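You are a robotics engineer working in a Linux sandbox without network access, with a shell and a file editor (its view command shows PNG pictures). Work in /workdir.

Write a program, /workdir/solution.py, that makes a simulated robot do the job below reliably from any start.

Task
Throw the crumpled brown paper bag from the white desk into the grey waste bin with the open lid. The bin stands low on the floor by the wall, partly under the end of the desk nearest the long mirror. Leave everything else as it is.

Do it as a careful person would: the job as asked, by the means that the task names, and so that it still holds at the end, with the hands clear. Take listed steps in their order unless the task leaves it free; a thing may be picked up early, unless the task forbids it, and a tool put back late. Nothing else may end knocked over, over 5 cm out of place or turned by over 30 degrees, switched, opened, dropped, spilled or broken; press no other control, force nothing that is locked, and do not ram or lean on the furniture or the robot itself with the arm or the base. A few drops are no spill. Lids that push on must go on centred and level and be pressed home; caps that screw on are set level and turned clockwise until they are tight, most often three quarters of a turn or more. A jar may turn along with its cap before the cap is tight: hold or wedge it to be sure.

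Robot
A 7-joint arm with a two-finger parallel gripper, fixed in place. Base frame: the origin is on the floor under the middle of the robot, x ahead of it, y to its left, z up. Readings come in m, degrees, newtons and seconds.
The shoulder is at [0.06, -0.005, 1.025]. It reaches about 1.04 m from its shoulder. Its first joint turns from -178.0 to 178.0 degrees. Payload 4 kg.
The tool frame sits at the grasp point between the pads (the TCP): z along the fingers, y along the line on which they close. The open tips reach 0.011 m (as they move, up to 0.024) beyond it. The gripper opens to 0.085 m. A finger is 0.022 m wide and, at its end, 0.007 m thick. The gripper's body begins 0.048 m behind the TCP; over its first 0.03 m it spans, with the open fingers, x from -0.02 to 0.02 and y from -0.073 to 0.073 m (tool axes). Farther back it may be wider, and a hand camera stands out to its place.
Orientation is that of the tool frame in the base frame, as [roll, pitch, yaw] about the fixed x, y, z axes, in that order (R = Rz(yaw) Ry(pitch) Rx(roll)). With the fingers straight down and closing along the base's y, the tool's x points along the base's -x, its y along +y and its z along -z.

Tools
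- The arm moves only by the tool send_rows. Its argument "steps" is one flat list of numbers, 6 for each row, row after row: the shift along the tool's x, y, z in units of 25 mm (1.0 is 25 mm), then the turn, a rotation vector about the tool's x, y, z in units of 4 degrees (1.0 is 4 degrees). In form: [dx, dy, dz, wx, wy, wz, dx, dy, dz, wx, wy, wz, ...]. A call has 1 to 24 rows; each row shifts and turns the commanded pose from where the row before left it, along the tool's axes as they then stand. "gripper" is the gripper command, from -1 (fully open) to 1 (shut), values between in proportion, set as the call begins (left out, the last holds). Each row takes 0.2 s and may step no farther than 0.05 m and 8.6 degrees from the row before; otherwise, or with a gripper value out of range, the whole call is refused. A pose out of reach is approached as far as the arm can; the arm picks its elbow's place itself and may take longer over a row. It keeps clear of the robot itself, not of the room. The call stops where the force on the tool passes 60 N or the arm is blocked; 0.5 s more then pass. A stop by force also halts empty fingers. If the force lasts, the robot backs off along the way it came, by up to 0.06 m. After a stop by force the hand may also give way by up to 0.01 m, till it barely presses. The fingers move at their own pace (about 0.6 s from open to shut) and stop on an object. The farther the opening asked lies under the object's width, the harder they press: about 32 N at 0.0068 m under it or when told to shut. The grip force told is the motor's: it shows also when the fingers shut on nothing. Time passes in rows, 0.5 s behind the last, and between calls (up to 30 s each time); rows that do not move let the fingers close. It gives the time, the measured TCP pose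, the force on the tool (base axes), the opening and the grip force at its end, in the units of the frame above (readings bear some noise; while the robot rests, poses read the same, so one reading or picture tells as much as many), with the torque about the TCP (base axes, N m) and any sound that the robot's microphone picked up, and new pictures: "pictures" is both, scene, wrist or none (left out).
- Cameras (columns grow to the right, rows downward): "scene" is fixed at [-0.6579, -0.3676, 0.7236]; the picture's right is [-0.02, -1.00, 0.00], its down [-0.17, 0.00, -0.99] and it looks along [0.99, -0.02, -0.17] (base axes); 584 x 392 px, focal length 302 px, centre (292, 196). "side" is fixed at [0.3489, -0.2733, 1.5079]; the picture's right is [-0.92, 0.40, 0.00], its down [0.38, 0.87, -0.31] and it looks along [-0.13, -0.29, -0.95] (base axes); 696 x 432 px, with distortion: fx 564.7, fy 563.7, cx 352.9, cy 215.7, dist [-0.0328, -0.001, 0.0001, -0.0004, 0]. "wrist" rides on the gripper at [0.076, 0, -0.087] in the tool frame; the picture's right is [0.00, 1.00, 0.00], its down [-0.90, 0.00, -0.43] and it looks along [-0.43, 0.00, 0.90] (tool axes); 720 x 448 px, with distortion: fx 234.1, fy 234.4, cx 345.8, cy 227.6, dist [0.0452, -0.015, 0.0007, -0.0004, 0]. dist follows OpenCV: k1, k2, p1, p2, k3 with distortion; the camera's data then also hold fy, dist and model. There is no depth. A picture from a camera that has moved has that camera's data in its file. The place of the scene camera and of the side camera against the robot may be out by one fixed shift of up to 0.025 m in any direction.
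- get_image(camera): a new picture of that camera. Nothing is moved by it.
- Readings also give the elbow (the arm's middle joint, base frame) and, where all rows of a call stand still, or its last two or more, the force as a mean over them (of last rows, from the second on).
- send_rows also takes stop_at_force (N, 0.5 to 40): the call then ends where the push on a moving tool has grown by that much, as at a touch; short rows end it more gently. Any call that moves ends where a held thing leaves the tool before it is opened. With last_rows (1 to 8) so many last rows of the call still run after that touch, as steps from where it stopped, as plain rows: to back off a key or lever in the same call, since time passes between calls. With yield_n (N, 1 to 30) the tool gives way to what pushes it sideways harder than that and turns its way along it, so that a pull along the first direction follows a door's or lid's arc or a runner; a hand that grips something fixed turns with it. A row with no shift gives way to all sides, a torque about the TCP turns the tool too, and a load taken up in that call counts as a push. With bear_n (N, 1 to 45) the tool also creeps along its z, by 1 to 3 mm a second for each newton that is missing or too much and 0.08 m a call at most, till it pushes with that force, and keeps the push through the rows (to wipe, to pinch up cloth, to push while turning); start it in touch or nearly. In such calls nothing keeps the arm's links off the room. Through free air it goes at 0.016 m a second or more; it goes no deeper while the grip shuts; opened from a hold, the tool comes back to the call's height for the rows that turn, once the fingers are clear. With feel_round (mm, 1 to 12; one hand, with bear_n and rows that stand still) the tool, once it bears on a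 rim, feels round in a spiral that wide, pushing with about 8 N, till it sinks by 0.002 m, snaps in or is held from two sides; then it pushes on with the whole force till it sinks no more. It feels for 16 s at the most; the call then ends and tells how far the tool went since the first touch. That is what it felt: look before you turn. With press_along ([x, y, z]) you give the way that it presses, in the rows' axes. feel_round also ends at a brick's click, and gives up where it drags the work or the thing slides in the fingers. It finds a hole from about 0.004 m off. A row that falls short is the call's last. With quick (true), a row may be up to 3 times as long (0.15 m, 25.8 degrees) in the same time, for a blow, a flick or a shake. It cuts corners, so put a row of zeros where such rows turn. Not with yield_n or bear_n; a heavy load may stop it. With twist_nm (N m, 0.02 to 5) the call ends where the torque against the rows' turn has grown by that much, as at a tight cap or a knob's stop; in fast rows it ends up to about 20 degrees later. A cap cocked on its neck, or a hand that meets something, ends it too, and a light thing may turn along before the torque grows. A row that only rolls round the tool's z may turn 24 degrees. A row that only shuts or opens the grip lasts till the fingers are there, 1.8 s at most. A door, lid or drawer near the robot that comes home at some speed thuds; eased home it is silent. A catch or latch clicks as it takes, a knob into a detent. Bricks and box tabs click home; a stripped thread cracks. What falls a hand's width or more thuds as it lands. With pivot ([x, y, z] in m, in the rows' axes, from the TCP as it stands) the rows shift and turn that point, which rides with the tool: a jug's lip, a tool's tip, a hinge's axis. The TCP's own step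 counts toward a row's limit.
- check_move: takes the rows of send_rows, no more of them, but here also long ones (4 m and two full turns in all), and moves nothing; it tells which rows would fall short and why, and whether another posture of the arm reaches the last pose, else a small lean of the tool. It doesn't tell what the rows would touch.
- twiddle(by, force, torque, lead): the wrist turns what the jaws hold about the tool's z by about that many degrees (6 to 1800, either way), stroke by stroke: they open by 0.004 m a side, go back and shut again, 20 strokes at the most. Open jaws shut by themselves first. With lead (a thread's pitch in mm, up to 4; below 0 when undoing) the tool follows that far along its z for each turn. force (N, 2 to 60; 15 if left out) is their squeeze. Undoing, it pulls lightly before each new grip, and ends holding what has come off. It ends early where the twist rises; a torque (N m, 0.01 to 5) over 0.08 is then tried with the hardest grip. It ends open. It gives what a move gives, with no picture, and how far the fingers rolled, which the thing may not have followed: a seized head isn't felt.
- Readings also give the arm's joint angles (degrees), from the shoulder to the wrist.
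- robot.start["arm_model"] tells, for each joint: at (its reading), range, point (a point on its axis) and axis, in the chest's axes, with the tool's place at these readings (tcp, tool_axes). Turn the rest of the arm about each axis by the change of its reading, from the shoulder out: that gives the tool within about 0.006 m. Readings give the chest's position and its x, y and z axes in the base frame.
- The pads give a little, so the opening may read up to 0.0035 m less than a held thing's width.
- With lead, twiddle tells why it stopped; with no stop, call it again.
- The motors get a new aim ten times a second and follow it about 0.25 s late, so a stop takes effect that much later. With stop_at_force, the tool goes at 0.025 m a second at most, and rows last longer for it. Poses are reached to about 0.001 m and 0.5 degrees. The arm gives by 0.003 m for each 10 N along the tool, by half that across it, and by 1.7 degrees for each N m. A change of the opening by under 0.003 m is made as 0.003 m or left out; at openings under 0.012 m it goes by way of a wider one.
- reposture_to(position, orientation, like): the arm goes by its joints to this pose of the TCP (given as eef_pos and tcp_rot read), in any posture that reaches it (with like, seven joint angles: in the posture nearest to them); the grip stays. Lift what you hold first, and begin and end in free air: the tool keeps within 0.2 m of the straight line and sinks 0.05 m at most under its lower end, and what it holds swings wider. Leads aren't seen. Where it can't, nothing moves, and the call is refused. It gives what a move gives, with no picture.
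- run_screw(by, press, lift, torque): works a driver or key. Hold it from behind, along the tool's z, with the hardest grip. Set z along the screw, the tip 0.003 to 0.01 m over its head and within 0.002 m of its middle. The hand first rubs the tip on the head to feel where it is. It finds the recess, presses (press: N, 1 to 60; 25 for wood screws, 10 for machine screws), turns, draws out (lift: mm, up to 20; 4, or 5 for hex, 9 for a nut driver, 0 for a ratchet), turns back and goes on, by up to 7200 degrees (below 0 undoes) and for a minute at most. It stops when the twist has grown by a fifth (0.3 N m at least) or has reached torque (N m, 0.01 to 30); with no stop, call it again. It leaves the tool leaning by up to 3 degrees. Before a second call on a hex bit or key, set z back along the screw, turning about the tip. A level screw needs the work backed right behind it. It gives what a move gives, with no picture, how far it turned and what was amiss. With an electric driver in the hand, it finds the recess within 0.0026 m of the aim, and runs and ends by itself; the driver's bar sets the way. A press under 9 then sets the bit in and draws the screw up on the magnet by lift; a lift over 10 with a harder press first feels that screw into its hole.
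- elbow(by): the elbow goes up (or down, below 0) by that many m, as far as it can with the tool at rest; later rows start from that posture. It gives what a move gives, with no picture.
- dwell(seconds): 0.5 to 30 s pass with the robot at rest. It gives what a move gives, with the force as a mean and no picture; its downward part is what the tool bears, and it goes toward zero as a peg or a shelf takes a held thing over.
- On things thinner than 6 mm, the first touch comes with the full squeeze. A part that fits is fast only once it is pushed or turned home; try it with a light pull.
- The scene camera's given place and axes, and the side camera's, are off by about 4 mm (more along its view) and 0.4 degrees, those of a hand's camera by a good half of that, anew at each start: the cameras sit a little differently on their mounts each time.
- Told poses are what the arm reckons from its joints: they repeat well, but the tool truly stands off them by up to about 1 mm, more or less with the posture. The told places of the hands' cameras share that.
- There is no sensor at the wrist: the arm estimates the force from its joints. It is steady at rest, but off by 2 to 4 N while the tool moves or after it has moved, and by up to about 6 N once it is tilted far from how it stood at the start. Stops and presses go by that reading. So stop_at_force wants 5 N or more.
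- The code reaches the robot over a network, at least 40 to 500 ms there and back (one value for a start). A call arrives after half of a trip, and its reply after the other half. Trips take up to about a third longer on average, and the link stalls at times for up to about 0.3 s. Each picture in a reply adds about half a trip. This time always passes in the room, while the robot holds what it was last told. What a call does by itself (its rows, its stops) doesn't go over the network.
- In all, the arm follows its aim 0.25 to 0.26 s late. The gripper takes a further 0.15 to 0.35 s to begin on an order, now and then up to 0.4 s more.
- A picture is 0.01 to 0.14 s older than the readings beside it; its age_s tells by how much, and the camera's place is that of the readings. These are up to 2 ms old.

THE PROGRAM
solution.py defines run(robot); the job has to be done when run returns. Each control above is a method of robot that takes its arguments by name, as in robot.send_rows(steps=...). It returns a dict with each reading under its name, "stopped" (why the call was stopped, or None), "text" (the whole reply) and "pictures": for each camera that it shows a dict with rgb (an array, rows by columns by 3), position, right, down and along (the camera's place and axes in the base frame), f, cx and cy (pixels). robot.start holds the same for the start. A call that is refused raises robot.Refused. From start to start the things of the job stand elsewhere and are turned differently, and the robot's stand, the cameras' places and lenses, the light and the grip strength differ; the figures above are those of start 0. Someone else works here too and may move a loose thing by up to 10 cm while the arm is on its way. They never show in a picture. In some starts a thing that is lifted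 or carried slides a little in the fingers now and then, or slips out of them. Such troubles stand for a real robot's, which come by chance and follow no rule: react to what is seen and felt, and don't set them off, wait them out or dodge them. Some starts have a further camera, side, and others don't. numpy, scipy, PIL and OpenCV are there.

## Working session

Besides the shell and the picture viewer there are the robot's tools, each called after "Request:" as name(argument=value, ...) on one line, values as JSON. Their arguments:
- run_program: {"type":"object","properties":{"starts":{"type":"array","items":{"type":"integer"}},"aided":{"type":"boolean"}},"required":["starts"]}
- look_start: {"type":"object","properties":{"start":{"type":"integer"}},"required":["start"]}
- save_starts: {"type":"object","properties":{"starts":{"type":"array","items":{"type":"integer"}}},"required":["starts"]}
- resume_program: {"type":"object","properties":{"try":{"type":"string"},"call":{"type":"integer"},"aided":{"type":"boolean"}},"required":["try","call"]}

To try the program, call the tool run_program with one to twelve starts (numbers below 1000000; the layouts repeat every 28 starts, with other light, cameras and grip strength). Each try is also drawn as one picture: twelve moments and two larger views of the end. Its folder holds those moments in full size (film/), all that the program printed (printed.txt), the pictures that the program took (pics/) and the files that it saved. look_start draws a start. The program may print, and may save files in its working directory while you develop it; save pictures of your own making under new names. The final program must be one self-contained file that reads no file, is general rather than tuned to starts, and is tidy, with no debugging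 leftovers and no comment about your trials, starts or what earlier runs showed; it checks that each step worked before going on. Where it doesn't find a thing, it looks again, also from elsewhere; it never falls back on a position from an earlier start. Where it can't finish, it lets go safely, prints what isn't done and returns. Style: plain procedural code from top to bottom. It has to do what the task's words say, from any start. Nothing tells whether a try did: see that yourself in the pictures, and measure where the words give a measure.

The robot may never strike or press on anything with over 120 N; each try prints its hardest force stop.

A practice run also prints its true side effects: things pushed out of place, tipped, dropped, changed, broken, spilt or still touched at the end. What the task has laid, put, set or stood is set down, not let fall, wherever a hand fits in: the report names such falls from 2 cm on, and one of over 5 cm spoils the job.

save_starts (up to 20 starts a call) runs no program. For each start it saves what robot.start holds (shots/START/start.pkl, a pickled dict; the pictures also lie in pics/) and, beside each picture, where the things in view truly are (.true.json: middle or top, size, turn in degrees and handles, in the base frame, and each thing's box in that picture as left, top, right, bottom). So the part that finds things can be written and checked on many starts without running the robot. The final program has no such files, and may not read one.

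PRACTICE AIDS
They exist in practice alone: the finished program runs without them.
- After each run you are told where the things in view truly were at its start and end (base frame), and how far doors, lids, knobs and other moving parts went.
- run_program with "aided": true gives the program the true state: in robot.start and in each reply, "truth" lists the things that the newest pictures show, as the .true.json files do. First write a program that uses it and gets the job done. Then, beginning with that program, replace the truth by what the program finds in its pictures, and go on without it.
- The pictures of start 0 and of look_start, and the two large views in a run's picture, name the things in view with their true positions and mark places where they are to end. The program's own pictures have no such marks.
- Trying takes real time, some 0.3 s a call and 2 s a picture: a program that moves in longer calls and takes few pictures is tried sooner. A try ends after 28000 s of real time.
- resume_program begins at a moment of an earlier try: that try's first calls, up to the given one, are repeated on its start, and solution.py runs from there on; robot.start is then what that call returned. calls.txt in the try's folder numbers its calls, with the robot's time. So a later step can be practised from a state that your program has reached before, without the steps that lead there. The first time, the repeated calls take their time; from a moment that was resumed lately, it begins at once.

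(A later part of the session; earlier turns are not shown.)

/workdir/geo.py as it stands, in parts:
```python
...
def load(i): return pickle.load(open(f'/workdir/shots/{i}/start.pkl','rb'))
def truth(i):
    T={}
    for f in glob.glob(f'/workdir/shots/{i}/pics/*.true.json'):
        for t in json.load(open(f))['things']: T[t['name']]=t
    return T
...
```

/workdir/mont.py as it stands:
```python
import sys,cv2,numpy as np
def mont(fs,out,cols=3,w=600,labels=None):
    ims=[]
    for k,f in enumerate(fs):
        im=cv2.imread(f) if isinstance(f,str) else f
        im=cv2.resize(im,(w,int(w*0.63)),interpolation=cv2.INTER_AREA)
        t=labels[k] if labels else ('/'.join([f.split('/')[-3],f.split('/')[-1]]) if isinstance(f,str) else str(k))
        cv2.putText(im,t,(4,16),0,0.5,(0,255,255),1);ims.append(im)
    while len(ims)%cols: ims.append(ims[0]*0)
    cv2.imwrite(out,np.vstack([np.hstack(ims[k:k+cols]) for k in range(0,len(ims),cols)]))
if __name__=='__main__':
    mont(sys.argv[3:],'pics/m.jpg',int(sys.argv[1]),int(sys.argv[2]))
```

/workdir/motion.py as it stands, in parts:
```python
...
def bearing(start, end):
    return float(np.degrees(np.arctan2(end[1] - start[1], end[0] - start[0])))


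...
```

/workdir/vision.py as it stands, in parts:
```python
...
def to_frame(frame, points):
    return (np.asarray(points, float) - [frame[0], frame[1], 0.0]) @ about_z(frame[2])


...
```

```bash
cd /workdir && ls && cat head.py vision.py motion.py debug.py
```

```text
ana.py
debug.py
geo.py
head.py
kin.py
lib_exp.py
mont.py
motion.py
pics
runs
shots
solution.py
start0
summ.py
test_bin.py
test_desk.py
test_rep.py
vision.py
"""Throw the crumpled paper bag from the white desk into the waste bin under the desk's end.

Places are reckoned in a desk frame that is found in the pictures: its origin is on the floor under
the desk's free corner, x runs along the desk's end toward the wall, y points out from that end and
z is up, so the desk top covers x > 0, y < 0. A level frame is written (x, y, yaw in degrees).
"""
import cv2
import numpy as np
from scipy.spatial.transform import Rotation

# Sizes of the things (m).
DESK_HEIGHT = 0.75
DESK_FREE_DEPTH = 0.345     # from the desk's front edge to the shelf that stands on it
BAG_HALF_HEIGHT = 0.035
RIM_HEIGHT = 0.365
MOUTH = (0.193, 0.165)      # the bin's opening: from button to hinge, and across

# The arm (m).
SHOULDER = np.array([0.06, 0.0, 1.025])
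WRIST_TO_TCP = 0.31
EASY_REACH = 0.69           # from shoulder to wrist, with the elbow still bent

LOOKOUT = (0.08, 0.1, 1.0)  # in the desk frame: the hand camera sees desk, bag and bin from here
LANE = 0.068                # how far from the desk's end the hand goes up and down (m)
STILL = [0.0] * 6


# ---------------------------------------------------------------- geometry

def about_z(degrees):
    return Rotation.from_euler("z", degrees, degrees=True).as_matrix()


def to_base(frame, points):
    return np.asarray(points, float) @ about_z(frame[2]).T + [frame[0], frame[1], 0.0]


def to_frame(frame, points):
    return (np.asarray(points, float) - [frame[0], frame[1], 0.0]) @ about_z(frame[2])


def wrap(angle, period):
    return (angle + period / 2) % period - period / 2


def tool_pose(reading):
    axes = Rotation.from_euler("xyz", reading["tcp_rot"], degrees=True).as_matrix()
    return np.array(reading["eef_pos"], float), axes


def tool_axes(yaw, lean=0.0, toward=0.0):
    """Fingers down and camera behind, as seen along yaw; then the wrist leans toward a bearing."""
    tilt = Rotation.from_rotvec(about_z(toward)[:, 1] * np.radians(lean)).as_matrix()
    return tilt @ about_z(yaw) @ np.diag([-1.0, 1.0, -1.0])


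# ---------------------------------------------------------------- pictures

def project(picture, points):
    """Pixel columns and rows of base-frame points, and which of them lie in the picture."""
    axes = np.array([picture["right"], picture["down"], picture["along"]], float)
    local = (points - np.asarray(picture["position"])) @ axes.T
    depth = np.maximum(local[..., 2], 1e-3)
    x, y = np.clip(local[..., 0] / depth, -2, 2), np.clip(local[..., 1] / depth, -2, 2)
    k1, k2, p1, p2, k3 = picture.get("dist", np.zeros(5))
    r2 = x * x + y * y
    gain = 1 + r2 * (k1 + r2 * (k2 + r2 * k3))
    col = picture["cx"] + picture["f"] * (x * gain + 2 * p1 * x * y + p2 * (r2 + 2 * x * x))
    row = picture["cy"] + picture.get("fy", picture["f"]) * (y * gain + p1 * (r2 + 2 * y * y) + 2 * p2 * x * y)
    height, width = picture["rgb"].shape[:2]
    inside = (col >= 0) & (col <= width - 1) & (row >= 0) & (row <= height - 1)
    return col.astype(np.float32), row.astype(np.float32), inside & (depth > 1e-3) & (r2 < 3.5)


def outline_mask(picture, points):
    col, row, _ = project(picture, points)
    mask = np.zeros(picture["rgb"].shape[:2], np.uint8)
    return cv2.fillPoly(mask, [np.c_[col, row].astype(np.int32)], 1) > 0


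def wrist_picture(reading):
    """The wrist picture, with a mask of what the gripper hides."""
    picture = dict(reading["pictures"]["wrist"])
    tcp, axes = tool_pose(reading)
    half = reading["opening"] / 2
    tip = 0.028 - 0.3 * half
    finger = [(half - 0.012, -0.046), (half - 0.007, tip), (half + 0.014, tip), (half + 0.015, -0.02),
              (half + 0.035, -0.03), (0.082, -0.06), (0.082, -0.095)]
    outline = finger + [(-y, z) for y, z in reversed(finger)]
    picture["hidden"] = outline_mask(picture, tcp + np.array([(0.013, y, z) for y, z in outline]) @ axes.T)
    return picture


def plan_view(picture, frame, xs, ys, z):
    """The picture laid on the level plane at height z (rows: xs, columns: ys), and where it is valid."""
    points = np.stack(np.broadcast_arrays(xs[:, None], ys[None, :], z), axis=-1)
    col, row, seen = project(picture, to_base(frame, points))
    if "hidden" in picture:
        seen &= cv2.remap(picture["hidden"].astype(np.uint8), col, row, cv2.INTER_NEAREST) == 0
    return cv2.remap(picture["rgb"].astype(np.float32), col, row, cv2.INTER_LINEAR), seen


def warmth(rgb):
    """How much redder than blue a colour is: about 0 for white and grey, about 0.17 for brown paper."""
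    rgb = np.asarray(rgb, np.float32)
    return (rgb[..., 0] - rgb[..., 2]) / (rgb.sum(axis=-1) + 10)


def disc(radius):
    return cv2.getStructuringElement(cv2.MORPH_ELLIPSE, (2 * radius + 1, 2 * radius + 1))


def window_sum(image, rows, cols):
    """For each pixel, the sum over the given ranges of row and column offsets."""
    pad = max(np.abs(rows + cols)) + 1
    total = cv2.integral(np.pad(image.astype(np.float32), pad), sdepth=cv2.CV_64F)
    height, width = image.shape
    corners = [total[pad + r:pad + r + height, pad + c:pad + c + width] for r in rows for c in cols]
    return corners[0] - corners[1] - corners[2] + corners[3]


def best_frame(scores, picture, guess, span, cell, turns):
    """The level frame near the guess that a scoring function likes best, and its score."""
    ticks = np.arange(-span, span, cell)
    found = []
    for turn in turns:
        trial = (guess[0], guess[1], guess[2] + turn)
        score = scores(picture, trial, ticks, cell)
        i, j = np.unravel_index(score.argmax(), score.shape)
        x, y, _ = to_base(trial, [ticks[i], ticks[j], 0.0])
        found.append((float(score[i, j]), (x, y, wrap(trial[2], 360))))
    score, frame = max(found)
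    return frame, score


# ---------------------------------------------------------------- finding the desk and the bin

def corner_scores(picture, frame, ticks, cell):
    """How well each point suits the white desk's corner, with darker floor beyond both edges (up to 1)."""
    view, seen = plan_view(picture, frame, ticks, ticks, DESK_HEIGHT)
    white = view.min(axis=2)
    gap, length, start = round(0.012 / cell), round(0.3 / cell), round(0.015 / cell)
    edges = []
    for axis, inward in ((1, gap), (0, -gap)):
        inner, outer = np.roll(white, inward, axis), np.roll(white, -inward, axis)
        valid = np.roll(seen, inward, axis) & np.roll(seen, -inward, axis)
        edges.append(np.clip((inner - 1.3 * outer - 30) / 80, -0.3, 1) * valid)
    along = window_sum(edges[0], (start, length), (0, 1)) + window_sum(edges[1], (0, 1), (-length, -start))
    beyond = window_sum(edges[0].clip(0), (-length // 3, -gap), (0, 1))
    beyond += window_sum(edges[1].clip(0), (0, 1), (gap, length // 3))
    return cv2.blur((along / 2 - beyond) / (length - start), (2 * gap - 1, 2 * gap - 1))


def mouth_scores(picture, frame, ticks, cell):
    """How well each point suits the middle of the bin's dark opening within its light rim (up to 0.8)."""
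    view, seen = plan_view(picture, frame, ticks, ticks, RIM_HEIGHT)
    light = np.log(view.mean(axis=2) + 8)
    gap, deep = max(1, round(0.006 / cell)), round(0.03 / cell)
    half = [round(size / 2 / cell) for size in MOUTH]
    sides = []
    for axis in (0, 1):
        reach = half[1 - axis] - round(0.015 / cell)
        for sign in (-1, 1):
            shifts = [-sign * gap, sign * gap, sign * deep]
            rim, near, far = (np.roll(light, shift, axis) for shift in shifts)
            valid = np.all([np.roll(seen, shift, axis) for shift in shifts], axis=0)
            step = (np.tanh(2 * (rim - near)) + np.tanh(2 * (rim - far))) / 2
            across, along = (sign * half[axis], sign * half[axis] + 1), (-reach, reach + 1)
            window = (across, along) if axis == 0 else (along, across)
            sides.append(window_sum((step - 0.2) * valid, *window) / (2 * reach + 1))
    return np.mean(sides, axis=0)


def corner_and_mouth_scores(picture, frame, ticks, cell):
    """The corner's score plus that of the best opening along the desk's end."""
    strip = np.ones((round(0.3 / cell), round(0.1 / cell)), np.uint8)
    mouth = cv2.dilate(mouth_scores(picture, frame, ticks, cell), strip, anchor=(round(0.03 / cell), 0))
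    return corner_scores(picture, frame, ticks, cell) + mouth


def spot_desk(picture):
    """A rough desk frame from any view that shows the desk's end and the bin."""
    below = (picture["position"][0], picture["position"][1], 0.0)
    return best_frame(corner_and_mouth_scores, picture, below, 0.9, 0.008, np.arange(0, 360, 4))


def find_desk(picture, guess):
    rough, _ = best_frame(corner_scores, picture, guess, 0.55, 0.008, np.arange(-15, 16, 3))
    return best_frame(corner_scores, picture, rough, 0.35, 0.003, np.arange(-3, 3.1, 0.5))


def find_bin(picture, guess, radius, swing):
    rough, _ = best_frame(mouth_scores, picture, guess, radius + 0.13, 0.006, np.arange(-swing, swing + 1, 5))
    return best_frame(mouth_scores, picture, rough, 0.14, 0.002, np.arange(-4, 5))


# ---------------------------------------------------------------- finding the bag

def find_bag(picture, desk):
    """The frame of the bag on the desk (its middle and long axis), or None."""
    cell, height = 0.002, DESK_HEIGHT + BAG_HALF_HEIGHT
    xs, ys = np.arange(-0.1, DESK_FREE_DEPTH + 0.05, cell), np.arange(-0.6, 0.1, cell)
    view, seen = plan_view(picture, desk, xs, ys, DESK_HEIGHT)
    top = (xs[:, None] > 0.006) & (xs[:, None] < DESK_FREE_DEPTH) & (ys[None, :] < -0.006) & seen
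    if top.sum() < 2000:
        return None
    warm = warmth(cv2.GaussianBlur(view, (0, 0), 0.8))
    unclipped = top & (view.max(axis=2) < 250)
    plain = np.percentile(warm[unclipped], 35) if unclipped.sum() > 0.3 * top.sum() else np.median(warm[top])
    bright = view[..., 0] > 0.65 * np.median(view[..., 0][top])
    paper = seen & ((top & (warm > plain + 0.055)) | (bright & (warm > plain + 0.09)))
    paper = cv2.morphologyEx(paper.astype(np.uint8), cv2.MORPH_OPEN, disc(2))
    paper = cv2.morphologyEx(paper, cv2.MORPH_CLOSE, disc(4))
    count, labels = cv2.connectedComponents(paper)
    if count < 2:
        return None
    label = 1 + np.bincount(labels[top], minlength=count)[1:].argmax()
    hull = cv2.convexHull(np.argwhere(labels == label).astype(np.int32))
    shape = cv2.moments(hull)

    # The outline lies on the desk top: shrink it toward the camera, up to the bag's middle.
    camera = to_frame(desk, picture["position"])
    shrink = (camera[2] - height) / (camera[2] - DESK_HEIGHT)
    if not 0.005 < shape["m00"] * (cell * shrink) ** 2 < 0.03:
        return None
    shadow = np.array([xs[0], ys[0]]) + cell * np.array([shape["m10"], shape["m01"]]) / shape["m00"]
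    slope = (shadow - camera[:2]) / (camera[2] - DESK_HEIGHT)
    middle = camera[:2] + (shadow - camera[:2]) * shrink
    spread = np.array([[shape["mu20"], shape["mu11"]], [shape["mu11"], shape["mu02"]]]) / shape["m00"]
    spread = spread * (cell * shrink) ** 2 - np.outer(slope, slope) * BAG_HALF_HEIGHT ** 2 / 4
    turn = np.degrees(np.arctan2(2 * spread[0, 1], spread[0, 0] - spread[1, 1])) / 2
    x, y, _ = to_base(desk, [*middle, 0.0])
    return x, y, desk[2] + turn


def picture_past_bag(reading):
    """The wrist picture, with the held bag added to what is hidden."""
    picture = wrist_picture(reading)
    tcp, axes = tool_pose(reading)
    patch = np.array([(0.012, -0.012, 0.0), (0.012, 0.012, 0.0), (0.04, 0.015, 0.0), (0.04, -0.015, 0.0)])
    warm = warmth(cv2.GaussianBlur(picture["rgb"], (0, 0), 1.5))
    paper = warm > np.median(warm[outline_mask(picture, tcp + patch @ axes.T)]) - 0.035
    paper = cv2.morphologyEx(paper.astype(np.uint8), cv2.MORPH_OPEN, disc(3))
    picture["hidden"] |= cv2.dilate(paper, disc(5)) > 0
    return picture


def paper_in_bin(reading, mouth):
    """The area (m^2) of brown paper that shows on the bin's bottom through its opening."""
    picture = wrist_picture(reading)
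    corners = np.array([(-1, -1), (-1, 1), (1, 1), (1, -1)]) * (np.array(MOUTH) / 2 - 0.015)
    opening = outline_mask(picture, to_base(mouth, np.c_[corners, np.full(4, RIM_HEIGHT)]))
    picture["hidden"] |= ~opening
    cell = 0.004
    xs, ys = np.arange(-0.13, 0.13, cell), np.arange(-0.11, 0.11, cell)
    view, seen = plan_view(picture, mouth, xs, ys, 0.06)
    warm = warmth(cv2.GaussianBlur(view, (0, 0), 1.5))
    liner = np.percentile(warmth(cv2.GaussianBlur(picture["rgb"], (0, 0), 2))[~picture["hidden"]], 30)
    return float((seen & (warm > liner + 0.07)).sum() * cell ** 2)


# ---------------------------------------------------------------- moving

def move(robot, reading, poses, look=False, step=0.035, **options):
    """Go in straight lines through the poses (place, axes). With look, the reading has a wrist picture."""
    place, axes = tool_pose(reading)
    rows = []
    for next_place, next_axes in poses:
        shift = next_place - place
        turn = Rotation.from_matrix(axes.T @ next_axes).as_rotvec()
        count = max(1, int(np.ceil(max(np.linalg.norm(shift) / step, np.degrees(np.linalg.norm(turn)) / 6))))
        for k in range(count):
            now = axes @ Rotation.from_rotvec(turn * k / count).as_matrix()
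            rows.append([*(now.T @ shift / count / 0.025), *(np.degrees(turn) / count / 4)])
        place, axes = next_place, next_axes
    if look:
        rows.append(STILL)
    while rows:
        batch, rows = rows[:24], rows[24:]
        if look and not rows:
            options["pictures"] = "wrist"
        reading = robot.send_rows(steps=[float(value) for row in batch for value in row], **options)
        show(reading)
        if reading["stopped"]:
            break
    if look and "wrist" not in reading.get("pictures", {}):
        reading = {**reading, "pictures": robot.get_image(camera="wrist")["pictures"]}
    return reading


def arrived(reading, pose, tolerance=0.012):
    return np.linalg.norm(tool_pose(reading)[0] - pose[0]) < tolerance


def set_grip(robot, command):
    reading = robot.send_rows(steps=STILL, gripper=command, pictures="wrist")
    show(reading)
    return reading


def holding(reading):
    return 0.004 < reading["opening"] < 0.06 and reading["gripper_force"] > 5


def bearing(start, end):
    return float(np.degrees(np.arctan2(end[1] - start[1], end[0] - start[0])))


def lean_bearing(desk, place):
    """Leaning toward the shoulder keeps the arm in one upright plane, between the desk and the wall."""
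    return desk[2] + np.clip(wrap(bearing(place, SHOULDER) - desk[2], 360), 100, 140)


def desk_pose(desk, place, lean, yaw=0.0):
    place = to_base(desk, place)
    return place, tool_axes(desk[2] + yaw, lean, lean_bearing(desk, place))


def bin_pose(desk, mouth, place):
    """A pose at the bin, with the bag's length along the opening."""
    place = to_base(mouth, place)
    return place, tool_axes(mouth[2], 30.0, lean_bearing(desk, place))


def lane_pose(desk, mouth, z):
    """A pose over the part of the bin that is clear of the desk."""
    x, y, _ = to_frame(desk, to_base(mouth, [-0.025, 0.0, 0.0]))
    return desk_pose(desk, [x, max(y, LANE), z], 30.0, mouth[2] - desk[2])


def raise_elbow(robot, reading, desk):
    """Draw the hand in and face the desk's end with the elbow on top, where it is clear of the wall."""
    facing = bearing(SHOULDER, to_base(desk, LOOKOUT))
    place = about_z(facing) @ [0.34, 0.0, 1.0] + SHOULDER * [1, 1, 0]
    axes = tool_axes(desk[2])
    posture = [facing, 10.0, 0.0, 105.0, 0.0, 65.0, float(wrap(desk[2] - facing - 180, 360))]
    for _ in range(2):
        try:
            reading = robot.reposture_to(position=place.tolist(), like=posture,
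                                         orientation=Rotation.from_matrix(axes).as_euler("xyz", degrees=True).tolist())
            show(reading)
            return reading
        except robot.Refused as e:
            log("refused", e)
            reading = move(robot, reading, [(place, axes)])
    return reading


def way_up(reading, desk):
    """Poses that bring the hand out from under the desk, or up from its top, into free air."""
    place, axes = tool_pose(reading)
    x, y, z = to_frame(desk, place)
    if z > DESK_HEIGHT:
        return [(to_base(desk, [x, y, max(z, DESK_HEIGHT + 0.13)]), axes)]
    stops = [(x, y, max(z, RIM_HEIGHT + 0.1)), (x - 0.03, max(y, LANE + 0.02), max(z, RIM_HEIGHT + 0.24)),
             (x - 0.06, max(y, LANE + 0.02), DESK_HEIGHT + 0.1)]
    return [(to_base(desk, stop), axes) for stop in stops]


# ---------------------------------------------------------------- the steps of the job

def locate_desk(robot):
    """Find the desk's end, go to a lookout beside it and measure it there. Returns (reading, desk)."""
    reading = robot.start
    place, axes = tool_pose(reading)
    inward = np.append((SHOULDER - place)[:2], 0.0)
    drawn_in = place + 0.05 * inward / np.linalg.norm(inward) + [0.0, 0.0, 0.05]
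    glances = [None] + [Rotation.from_euler("xyz", turn, degrees=True).as_matrix()
                        for turn in ((0, 0, 0), (-20, 0, 0), (0, -20, 0), (20, 0, 0), (0, 15, 0))]
    for glance in glances:
        if glance is not None:
            reading = move(robot, reading, [(drawn_in, glance @ axes)], look=True)
        pictures = [wrist_picture(reading)]
        if "side" in reading["pictures"] and USE_SIDE:
            pictures.append(reading["pictures"]["side"])
        desk, score = max((spot_desk(picture) for picture in pictures), key=lambda found: found[1])
        log("spot", desk, score)
        if score < 0.85:
            continue
        reading = raise_elbow(robot, reading, desk)
        reading = move(robot, reading, [desk_pose(desk, LOOKOUT, 10)], look=True)
        desk, score = find_desk(wrist_picture(reading), desk)
        log("desk", desk, score)
        if score > 0.5:
            return reading, desk
    return reading, None


def locate_bin(robot, reading, desk):
    """Find the bin's opening with the empty hand, from ever lower beside the desk. Returns (reading, mouth)."""
    guess = (*to_base(desk, [0.15, 0.03, 0.0])[:2], desk[2])
    for place in (None, [0.1, 0.13, 0.85], [0.03, 0.15, 0.7]):
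        if place is not None:
            reading = move(robot, reading, [desk_pose(desk, place, 15)], look=True)
        mouth, score = find_bin(wrist_picture(reading), guess, 0.25, 35)
        log("bin", mouth, score)
        if score > 0.45:
            return reading, mouth
    return reading, None


def locate_bag(robot, reading, desk):
    """Find the bag on the desk, if need be from several places over it. Returns (reading, bag)."""
    bag = find_bag(wrist_picture(reading), desk) if "wrist" in reading.get("pictures", {}) else None
    for place in ([0.12, -0.02, 1.0], [0.18, -0.12, 0.96]):
        if bag is None:
            poses = way_up(reading, desk) + [desk_pose(desk, place, 20)]
            reading = move(robot, reading, poses, look=True)
            bag = find_bag(wrist_picture(reading), desk)
    log("bag", bag)
    return reading, bag


def grasp_pose(bag, back=0.0):
    """Jaws across the bag's waist, leaning just enough to be within easy reach; back draws the hand away."""
    middle = np.array([bag[0], bag[1], DESK_HEIGHT + BAG_HALF_HEIGHT - 0.003])
    toward = bearing(bag, SHOULDER)
    for lean in np.arange(0, 45):
        axes = tool_axes(bag[2], lean, toward)
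        if np.linalg.norm(middle - WRIST_TO_TCP * axes[:, 2] - SHOULDER) < EASY_REACH:
            break
    middle[2] += max(0.0, 0.05 * np.sin(np.radians(lean)) - 0.015)
    return middle - back * axes[:, 2], axes


def pick_bag(robot, reading, desk, bag):
    """Close in on the bag until it is seen right under the jaws, pinch it and lift it. Returns (reading, held)."""
    reading = move(robot, reading, way_up(reading, desk) + [grasp_pose(bag, 0.14)], look=True, gripper=-1)
    for attempt in range(5):
        seen = find_bag(wrist_picture(reading), desk)
        log("bag", seen)
        if seen is None:
            return reading, False
        shifted = np.hypot(seen[0] - bag[0], seen[1] - bag[1])
        bag = (seen[0], seen[1], bag[2] + wrap(seen[2] - bag[2], 180))
        if attempt > 0 and shifted < 0.012:
            break
        reading = move(robot, reading, [grasp_pose(bag, 0.09)], look=True)
    else:
        return reading, False
    reading = move(robot, reading, [grasp_pose(bag, 0.06)])
    reading = move(robot, reading, [grasp_pose(bag)], step=0.005, stop_at_force=20)
    if not arrived(reading, grasp_pose(bag), 0.025):
        return reading, False
    reading = set_grip(robot, 1)
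    if not holding(reading):
        return reading, False
    reading = move(robot, reading, [grasp_pose(bag, 0.07)], look=True, step=0.02)
    return reading, holding(reading)


def carry_to_bin(robot, reading, desk, mouth):
    """Bring the bag down into the bin's opening. Returns (reading, mouth, whether it is there)."""
    for along, out, lean in ((0.0, 0.02, 42), (-0.06, 0.05, 48), (0.04, 0.05, 48)):
        x = np.clip(to_frame(desk, [mouth[0], mouth[1], 0.0])[0], 0.06, 0.15) + along
        place = to_base(desk, [x, out, DESK_HEIGHT + 0.1])
        toward = lean_bearing(desk, place)
        reading = move(robot, reading, [(place, tool_axes(toward - 100, lean, toward))], look=True)
        if not holding(reading):
            return reading, mouth, False
        seen, score = find_bin(picture_past_bag(reading), mouth, 0.13, 25)
        log("bin", seen, score)
        if score > 0.35:
            mouth = seen
            break
    else:
        return reading, mouth, False
    poses = [lane_pose(desk, mouth, DESK_HEIGHT + 0.07), lane_pose(desk, mouth, DESK_HEIGHT - 0.07),
             bin_pose(desk, mouth, [-0.02, 0.015, RIM_HEIGHT + 0.12])]
    reading = move(robot, reading, poses, look=True)
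    if not holding(reading) or not arrived(reading, poses[-1]):
        return reading, mouth, False
    seen, score = find_bin(picture_past_bag(reading), mouth, 0.05, 10)
    log("bin", seen, score)
    goal = bin_pose(desk, mouth, [-0.005, 0.005, RIM_HEIGHT + 0.04])
    reading = move(robot, reading, [goal], step=0.01, stop_at_force=12, look=True)
    return reading, mouth, holding(reading) and arrived(reading, goal, 0.03)


def run(robot):
    reading, desk = locate_desk(robot)
    reading, mouth = locate_bin(robot, reading, desk)
    for attempt in range(4):
        reading, bag = locate_bag(robot, reading, desk)
        if bag is None:
            break
        reading, held = pick_bag(robot, reading, desk, bag)
        log("held", held)
        if held:
            reading, mouth, there = carry_to_bin(robot, reading, desk, mouth)
            log("there", there)
            if there:
                reading = set_grip(robot, -1)
                log("inbin", paper_in_bin(reading, mouth))
                reading = move(robot, reading, [bin_pose(desk, mouth, [-0.02, 0.0, RIM_HEIGHT + 0.12])], look=True)
                log("inbin", paper_in_bin(reading, mouth), find_bin(wrist_picture(reading), mouth, 0.05, 10))
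                break
        reading = set_grip(robot, -1)
        reading = move(robot, reading, way_up(reading, desk), look=True)
    move(robot, reading, way_up(reading, desk))


USE_SIDE = False
import pickle as _pk
_LOG = []
def _w(*a):
    with open('log.txt', 'a') as f: print(*a, file=f)
def log(*a):
    _w(*[np.round(x, 3).tolist() if isinstance(x, (tuple, float, np.floating)) and np.ndim(x[0] if isinstance(x, tuple) else x) == 0 else x for x in a])
def show(r):
    T = r.get('truth') or []
    T = T['things'] if isinstance(T, dict) else T
    T = [t.get('centre') or t.get('top') for t in T if t['name'] in ('crumpled paper bag', 'grey waste bin')]
    _w('  t', r['clock'], r['eef_pos'], 'F', r['contact_force'], 'op', r['opening'], r['gripper_force'], 'q', np.round(r['joint angles']).astype(int).tolist(), T or '', r['stopped'] or '', [l for l in r['text'].split('\n') if 'reach' in l or 'sound' in l or 'hear' in l] or '')
    _LOG.append({k: (v if k != 'pictures' else {c: p for c, p in v.items() if c == 'wrist'}) for k, v in r.items()})
    _pk.dump(_LOG, open('log.pkl', 'wb'))
```

```bash
cd /workdir && cat ana.py && python3 ana.py 007
```

```text
import sys,glob,pickle,re,numpy as np,kin,geo
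from scipy.spatial.transform import Rotation as Rot
def tdesk(i):
    T=geo.truth(i%28);th=T['grey waste bin']['yaw']+90
    c=np.array(T['crumpled paper bag']['centre'])+Rot.from_euler('z',th,degrees=True).apply([-0.135,0.155,0])
    return np.array([c[0],c[1],th])
for d in sorted(glob.glob(f'runs/{sys.argv[1]}_start*')):
    i=int(d.split('start')[1]);L=pickle.load(open(d+'/log.pkl','rb'));t=tdesk(i)
    cs=[kin.clear(r['joint angles'],t) for r in L]
    txt=open(d+'/log.txt').read().split('\n')
    print(i,'n',len(L),'wall %.3f %s'%min(c[0] for c in cs),'desk %.3f %s'%min(c[1] for c,r in zip(cs,L) if not 0.76<r['eef_pos'][2]<0.8),'q3',int(min(r['joint angles'][2] for r in L)),int(max(r['joint angles'][2] for r in L)),'Fmax %.0f'%max(np.linalg.norm(r['contact_force']) for r in L),
      '|',' '.join(l.split()[0]+':'+l.split(' ((')[0].split()[-1] for l in txt if re.match('spot|desk|bin|inbin|held|there|refused',l)),[r['stopped'] for r in L if r['stopped']] or '', 'REACH' if any('reach' in l for l in txt) else '')
10 n 14 wall 0.137 wrist desk 0.066 hand q3 -6 5 Fmax 12 | spot:1.464 desk:0.96 bin:0.639 held:True bin:0.619 bin:0.306 there:True inbin:0.01 inbin:0.005  
16 n 14 wall 0.171 box desk 0.062 hand q3 -3 5 Fmax 13 | spot:0.995 desk:0.962 bin:0.583 held:True bin:0.594 bin:0.244 there:True inbin:0.012 inbin:0.012  
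2 n 14 wall 0.167 box desk 0.055 hand q3 -3 6 Fmax 14 | spot:1.14 desk:0.951 bin:0.648 held:True bin:0.658 bin:0.301 there:True inbin:0.016 inbin:0.016  
24 n 14 wall 0.157 box desk 0.056 hand q3 -5 5 Fmax 8 | spot:1.092 desk:0.904 bin:0.602 held:True bin:0.419 bin:0.225 there:True inbin:0.006 inbin:0.007  
27 n 14 wall 0.120 wrist desk 0.067 hand q3 -6 5 Fmax 10 | spot:0.955 desk:0.972 bin:0.648 held:True bin:0.543 bin:0.252 there:True inbin:0.013 inbin:0.013  
36 n 15 wall 0.179 box desk 0.047 hand q3 -5 8 Fmax 9 | spot:1.151 desk:0.925 bin:0.651 held:True bin:0.34 bin:0.569 bin:0.117 there:True inbin:0.003 inbin:0.005  
58 n 14 wall 0.164 box desk 0.061 hand q3 -3 5 Fmax 11 | spot:1.162 desk:0.977 bin:0.629 held:True bin:0.606 bin:0.258 there:True inbin:0.004 inbin:0.004  
64 n 15 wall 0.169 box desk 0.043 hand q3 -4 8 Fmax 13 | spot:1.272 desk:0.961 bin:0.621 held:True bin:0.327 bin:0.532 bin:0.266 there:True inbin:0.009 inbin:0.01  
```

```bash
cd /workdir && ls runs runs/007_start36 runs/007_start36/* | head -80; cat runs/007_start36/log.txt; cat runs/007_start36/printed.txt
```

```text
runs/007_start36/calls.txt
runs/007_start36/film.png
runs/007_start36/log.pkl
runs/007_start36/log.txt
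runs/007_start36/printed.txt
runs/007_start36/solution.py

runs:
003_start0
004_start3
006_start11
006_start13
006_start2
006_start8
007_start10
007_start16
007_start2
007_start24
007_start27
007_start36
007_start58
007_start64

runs/007_start36:
calls.txt
film
film.png
log.pkl
log.txt
pics
printed.txt
solution.py

runs/007_start36/film:
00_0s.png
01_16s.png
02_16s.png
03_22s.png
04_30s.png
05_30s.png
06_35s.png
07_35s.png
08_41s.png
09_47s.png
10_47s.png
11_52s.png

runs/007_start36/pics:
000_scene.json
000_scene.png
000_side.json
000_side.png
000_wrist.json
000_wrist.png
003_wrist.json
003_wrist.png
004_wrist.json
004_wrist.png
005_wrist.json
005_wrist.png
009_wrist.json
009_wrist.png
011_wrist.json
011_wrist.png
012_wrist.json
012_wrist.png
014_wrist.json
014_wrist.png
015_wrist.json
015_wrist.png
017_wrist.json
017_wrist.png
018_wrist.json
018_wrist.png
020_wrist.json
020_wrist.png
spot [0.574, -0.067, 44.0] 1.151
  t 16.1 [0.3976, 0.0409, 1.0001] F [0.7, 0.5, 0.1] op 0.0853 0.1 q [3, 8, -4, 107, 1, 65, -144] [[0.782, -0.078, 0.783], [0.678, 0.04, 0.009]]  
  t 17.8 [0.5628, 0.0596, 0.9999] F [-0.3, 1.6, -1.0] op 0.0853 0.1 q [8, 22, 2, 88, 0, 60, -143] [[0.782, -0.078, 0.783], [0.678, 0.04, 0.009]]  
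desk [0.58, -0.069, 45.0] 0.925
bin [0.676, 0.036, 45.0] 0.651
bag [0.78, -0.081, 39.864]
  t 21.0 [0.7622, -0.079, 0.9207] F [1.1, 0.7, -0.5] op 0.0853 0.1 q [-6, 57, 4, 37, -4, 78, -132] [[0.782, -0.078, 0.783], [0.678, 0.04, 0.009]]  
bag [0.784, -0.078, 46.373]
  t 22.2 [0.771, -0.0761, 0.8712] F [0.9, 0.4, 0.3] op 0.0853 0.0 q [-5, 60, 4, 41, -3, 72, -127] [[0.782, -0.078, 0.783], [0.678, 0.04, 0.009]]  
bag [0.787, -0.075, 46.992]
  t 23.1 [0.7786, -0.0739, 0.8439] F [1.4, 1.7, 0.9] op 0.0853 0.0 q [-5, 61, 3, 43, -3, 67, -126] [[0.782, -0.078, 0.783], [0.678, 0.04, 0.009]]  
  t 26.2 [0.7869, -0.0757, 0.7852] F [-0.5, 0.4, 5.2] op 0.0857 0.4 q [-5, 66, 4, 44, -4, 61, -125] [[0.785, -0.08, 0.78], [0.678, 0.04, 0.009]]  
  t 29.5 [0.7887, -0.0766, 0.7888] F [2.9, -0.5, 8.9] op 0.0189 32.2 q [-5, 66, 4, 44, -4, 61, -125] [[0.788, -0.082, 0.781], [0.678, 0.04, 0.009]]  
  t 31.1 [0.7737, -0.073, 0.8427] F [0.6, 0.8, -2.3] op 0.0172 25.6 q [-6, 61, 2, 44, -2, 67, -126] [[0.772, -0.077, 0.832], [0.678, 0.04, 0.009]]  
held True
  t 34.6 [0.6657, 0.0463, 0.85] F [-0.2, 0.5, -1.9] op 0.0137 36.5 q [7, 37, 4, 115, 9, -15, -110] [[0.673, 0.042, 0.841], [0.678, 0.04, 0.009]]  
bin [0.635, 0.08, 43.0] 0.34
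  t 35.9 [0.6025, 0.0238, 0.8508] F [1.2, -0.6, -2.1] op 0.0137 36.0 q [8, 36, 8, 132, 7, -36, -109] [[0.61, 0.019, 0.842], [0.678, 0.04, 0.009]]  
bin [0.678, 0.04, 44.0] 0.569
  t 40.6 [0.6533, 0.0368, 0.4844] F [1.1, 0.1, -1.4] op 0.0137 35.9 q [0, 85, -5, 92, -6, -26, -129] [[0.655, 0.033, 0.472], [0.678, 0.04, 0.009], [0.675, 0.037, 0.181]]  
bin [0.738, -0.148, 38.0] 0.117
  t 44.8 [0.67, 0.0406, 0.405] F [0.5, 0.2, -1.3] op 0.0137 34.7 q [1, 96, -4, 78, -4, -23, -131] [[0.672, 0.037, 0.393], [0.678, 0.04, 0.009], [0.675, 0.037, 0.181]]  
there True
  t 46.6 [0.6707, 0.0403, 0.4049] F [1.6, -0.4, -1.7] op 0.0848 0.1 q [1, 96, -4, 78, -5, -23, -131] [[0.648, 0.038, 0.041], [0.678, 0.04, 0.009], [0.675, 0.037, 0.181]]  
inbin 0.003
  t 48.1 [0.6635, 0.0266, 0.4855] F [0.3, 1.5, -0.6] op 0.0848 0.1 q [-1, 85, -5, 90, -5, -25, -128] [[0.648, 0.038, 0.041], [0.678, 0.04, 0.009], [0.675, 0.037, 0.181]]  
inbin 0.005 ((np.float64(0.6804470575970767), np.float64(0.037372662404814086), np.float64(45.0)), 0.5879977737627724)
  t 51.6 [0.5644, 0.0427, 0.8499] F [1.5, -0.6, -1.9] op 0.0848 0.0 q [7, 29, 2, 123, 0, -2, -141] [[0.648, 0.038, 0.041], [0.678, 0.04, 0.009]]  
```

```bash
cd /workdir && python3 mont.py 3 600 runs/007_start36/pics/0{09,11,12,14,15,17,18}_wrist.png runs/007_start64/pics/012_wrist.png runs/007_start24/pics/012_wrist.png; cat runs/007_start36/calls.txt
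```

```text
1 16.1 s reposture_to
2 17.8 s send_rows
3 21.0 s send_rows
4 22.2 s send_rows
5 23.1 s send_rows
6 26.2 s send_rows
7 29.5 s send_rows
8 31.1 s send_rows
9 34.6 s send_rows
10 35.9 s send_rows
11 40.6 s send_rows
12 44.8 s send_rows
13 46.6 s send_rows
14 48.1 s send_rows
15 51.6 s send_rows
```

View /workdir/pics/m.jpg

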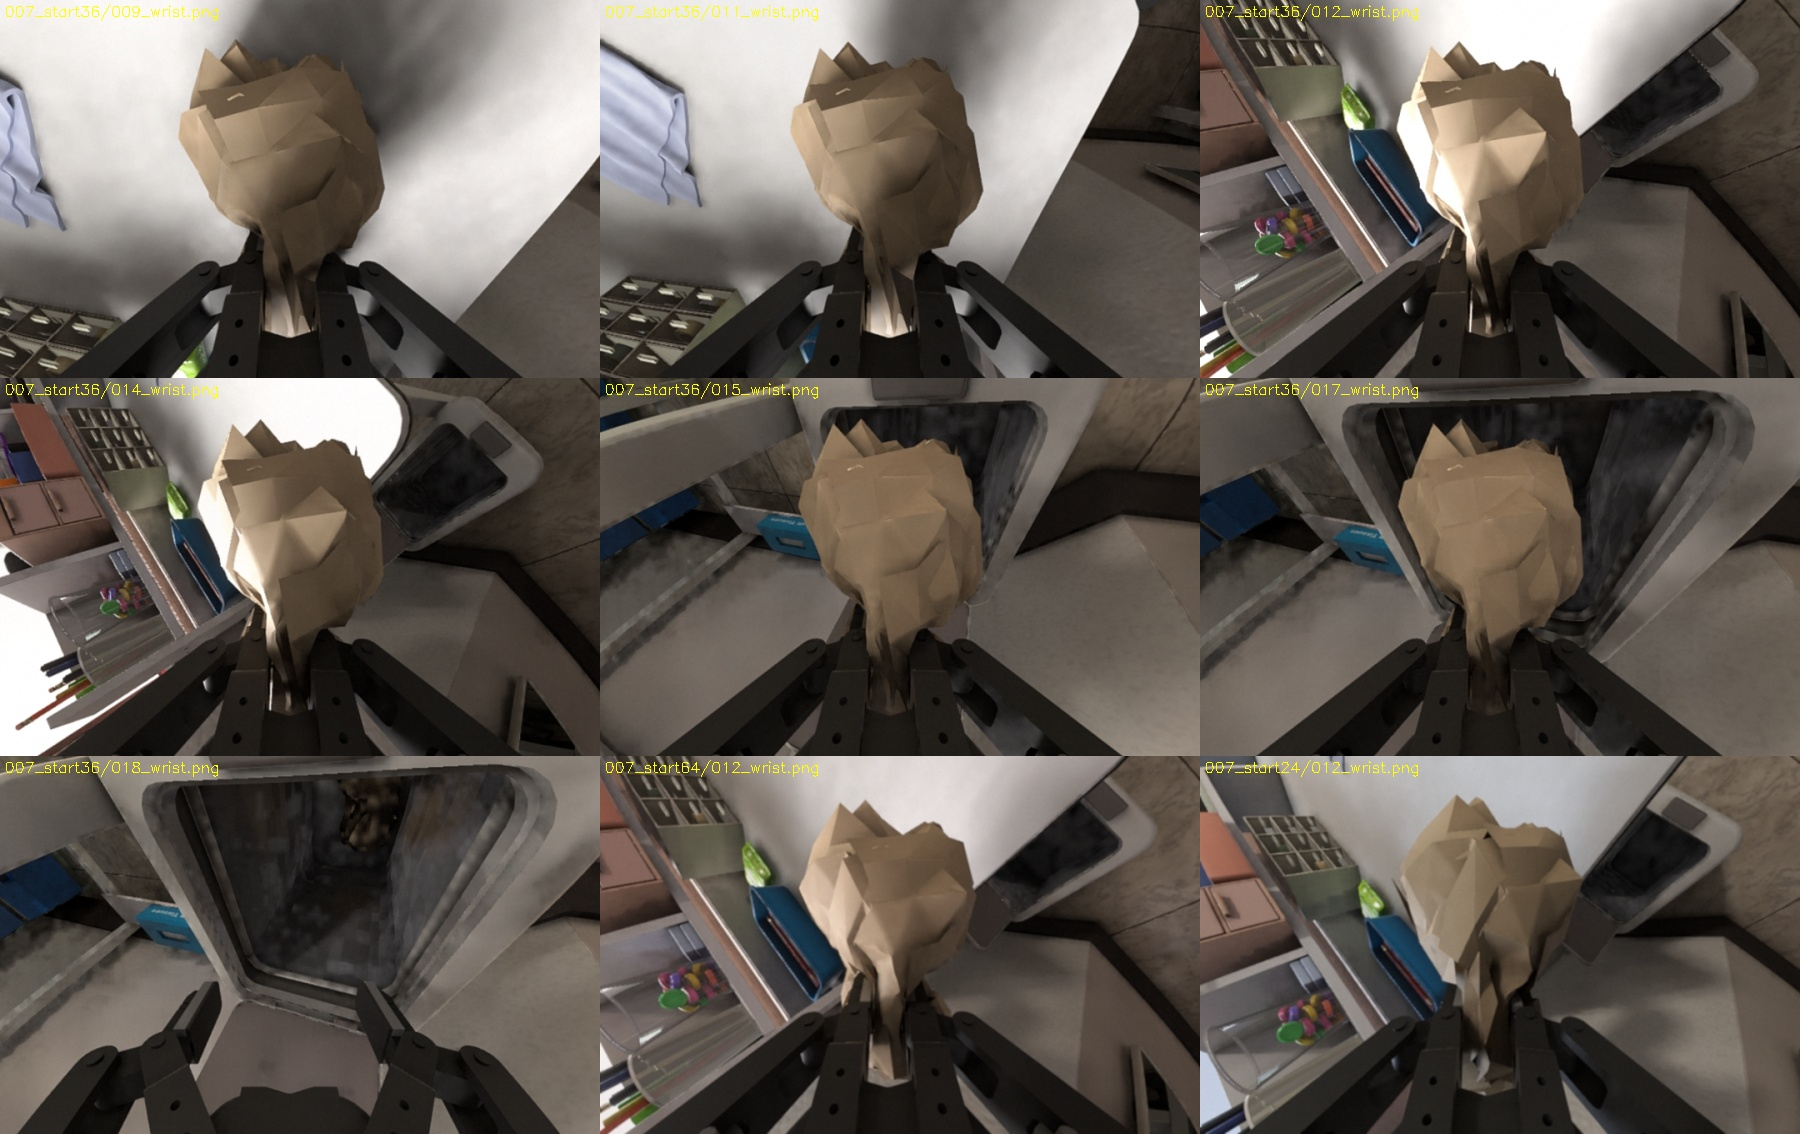

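```bash
cd /workdir && cat > t1.py <<'E'
import pickle,glob,numpy as np,geo,solution as S
from scipy.spatial.transform import Rotation as Rot
st=geo.load(0)
print([j['range'] for j in st['arm_model']['joints']] if 'joints' in st['arm_model'] else st['arm_model'])
def tdesk(i):
    T=geo.truth(i%28);th=T['grey waste bin']['yaw']+90
    c=np.array(T['crumpled paper bag']['centre'])+Rot.from_euler('z',th,degrees=True).apply([-0.135,0.155,0])
    return (c[0],c[1],th),T
for i in range(28):
    d,T=tdesk(i);b=T['crumpled paper bag']['centre'];m=T['grey waste bin'].get('centre') or T['grey waste bin'].get('top')
    print(i,'th %.0f'%d[2],'th-az bag %.0f bin %.0f'%(d[2]-S.bearing(S.SHOULDER,b),d[2]-S.bearing(S.SHOULDER,m)),'r bag %.2f bin %.2f'%(np.hypot(b[0]-.06,b[1]),np.hypot(m[0]-.06,m[1])),'bin',np.round(S.to_frame(d,m),3)[:2],'toward %.0f'%(S.bearing(m,S.SHOULDER)-d[2]))
E
python3 t1.py; grep -h "  t " runs/007_start*/log.txt | head -0; for d in runs/006_start* runs/007_start*; do echo $d $(grep "  t " $d/log.txt | sed -n '1p;5p' | grep -o '\[\[.*\]\]'); done
```

```text
{'at': [0.67, 5.26, 27.22, 112.14, -2.69, 63.23, -152.37], 'range': [[-175.0, 175.0], [-126.0, 126.0], [-175.0, 175.0], [2.0, 145.0], [-175.0, 175.0], [-117.0, 117.0], [-175.0, 175.0]], 'point': [[0.06, 0.0, -0.1284], [0.0601, -0.0054, 0.0], [0.0794, -0.0115, 0.2095], [0.1015, -0.0056, 0.4187], [0.2692, -0.0863, 0.3245], [0.353, -0.13, 0.2767], [0.353, -0.1298, 0.1093]], 'axis': [[0.0, 0.0, 1.0], [-0.0116, 0.9999, 0.0], [-0.0917, -0.0011, -0.9958], [0.445, 0.8945, -0.0419], [-0.7906, 0.4145, 0.4508], [0.4643, 0.8857, 0.0], [0.0005, -0.0002, 1.0]], 'slides': [False, False, False, False, False, False, False], 'tcp': [0.3529, -0.1298, -0.0328], 'tool_axes': [[-1.0, 0.0006, 0.0005], [0.0006, 1.0, 0.0002], [-0.0005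, 0.0002, -1.0]]}
0 th 0 th-az bag 66 bin 62 r bag 0.72 bin 0.57 bin [0.112 0.003] toward 118
1 th 0 th-az bag 63 bin 59 r bag 0.74 bin 0.59 bin [0.103 0.003] toward 121
2 th 0 th-az bag 63 bin 56 r bag 0.74 bin 0.61 bin [0.138 0.003] toward 124
3 th 0 th-az bag 63 bin 50 r bag 0.74 bin 0.65 bin [0.215 0.003] toward 130
4 th 0 th-az bag 63 bin 49 r bag 0.74 bin 0.67 bin [0.237 0.003] toward 131
5 th 0 th-az bag 66 bin 56 r bag 0.72 bin 0.60 bin [0.18  0.003] toward 124
6 th 0 th-az bag 66 bin 51 r bag 0.72 bin 0.64 bin [0.249 0.003] toward 129
7 th 0 th-az bag 66 bin 53 r bag 0.72 bin 0.63 bin [0.224 0.003] toward 127
8 th 45 th-az bag 51 bin 41 r bag 0.73 bin 0.62 bin [0.145 0.003] toward -221
9 th 0 th-az bag 66 bin 54 r bag 0.72 bin 0.62 bin [0.214 0.003] toward 126
10 th 0 th-az bag 70 bin 61 r bag 0.70 bin 0.57 bin [0.174 0.003] toward 119
11 th 0 th-az bag 70 bin 55 r bag 0.70 bin 0.61 bin [0.243 0.003] toward 125
12 th 0 th-az bag 63 bin 48 r bag 0.74 bin 0.67 bin [0.248 0.003] toward 132
13 th 0 th-az bag 63 bin 48 r bag 0.74 bin 0.67 bin [0.246 0.003] toward 132
14 th 0 th-az bag 66 bin 51 r bag 0.72 bin 0.65 bin [0.254 0.003] toward 129
15 th 0 th-az bag 66 bin 59 r bag 0.72 bin 0.59 bin [0.151 0.003] toward 121
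16 th 0 th-az bag 61 bin 53 r bag 0.70 bin 0.57 bin [0.139 0.003] toward 127
17 th 0 th-az bag 70 bin 59 r bag 0.70 bin 0.59 bin [0.202 0.003] toward 121
18 th 0 th-az bag 66 bin 51 r bag 0.72 bin 0.64 bin [0.246 0.003] toward 129
19 th 0 th-az bag 63 bin 52 r bag 0.74 bin 0.63 bin [0.183 0.003] toward 128
20 th 0 th-az bag 70 bin 62 r bag 0.70 bin 0.57 bin [0.163 0.003] toward 118
21 th 0 th-az bag 63 bin 58 r bag 0.74 bin 0.59 bin [0.108 0.003] toward 122
22 th 0 th-az bag 66 bin 54 r bag 0.72 bin 0.62 bin [0.208 0.003] toward 126
23 th 0 th-az bag 66 bin 54 r bag 0.72 bin 0.62 bin [0.207 0.003] toward 126
24 th 0 th-az bag 61 bin 50 r bag 0.70 bin 0.59 bin [0.18  0.003] toward 130
25 th 0 th-az bag 63 bin 50 r bag 0.74 bin 0.66 bin [0.223 0.003] toward 130
26 th 0 th-az bag 66 bin 60 r bag 0.72 bin 0.58 bin [0.133 0.003] toward 120
27 th 0 th-az bag 70 bin 57 r bag 0.70 bin 0.60 bin [0.225 0.003] toward 123
runs/006_start11
runs/006_start13
runs/006_start2
runs/006_start8
runs/007_start10 [[0.298, -0.659, 0.783], [0.337, -0.501, 0.009]] [[0.298, -0.659, 0.783], [0.337, -0.501, 0.009]]
runs/007_start16 [[0.398, -0.609, 0.783], [0.402, -0.451, 0.009]] [[0.398, -0.609, 0.783], [0.402, -0.451, 0.009]]
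runs/007_start2 [[0.398, -0.659, 0.783], [0.401, -0.501, 0.009]] [[0.398, -0.659, 0.783], [0.401, -0.501, 0.009]]
runs/007_start24 [[0.398, -0.609, 0.783], [0.443, -0.451, 0.009]] [[0.398, -0.609, 0.783], [0.443, -0.451, 0.009]]
runs/007_start27 [[0.298, -0.659, 0.783], [0.388, -0.501, 0.009]] [[0.298, -0.659, 0.783], [0.388, -0.501, 0.009]]
runs/007_start36 [[0.782, -0.078, 0.783], [0.678, 0.04, 0.009]] [[0.782, -0.078, 0.783], [0.678, 0.04, 0.009]]
runs/007_start58 [[0.398, -0.659, 0.783], [0.401, -0.501, 0.009]] [[0.398, -0.659, 0.783], [0.401, -0.501, 0.009]]
runs/007_start64 [[0.783, -0.078, 0.783], [0.678, 0.041, 0.009]] [[0.783, -0.078, 0.783], [0.678, 0.041, 0.009]]grep: runs/006_start11/log.txt: No such file or directory
grep: runs/006_start13/log.txt: No such file or directory
grep: runs/006_start2/log.txt: No such file or directory
grep: runs/006_start8/log.txt: No such file or directory
```

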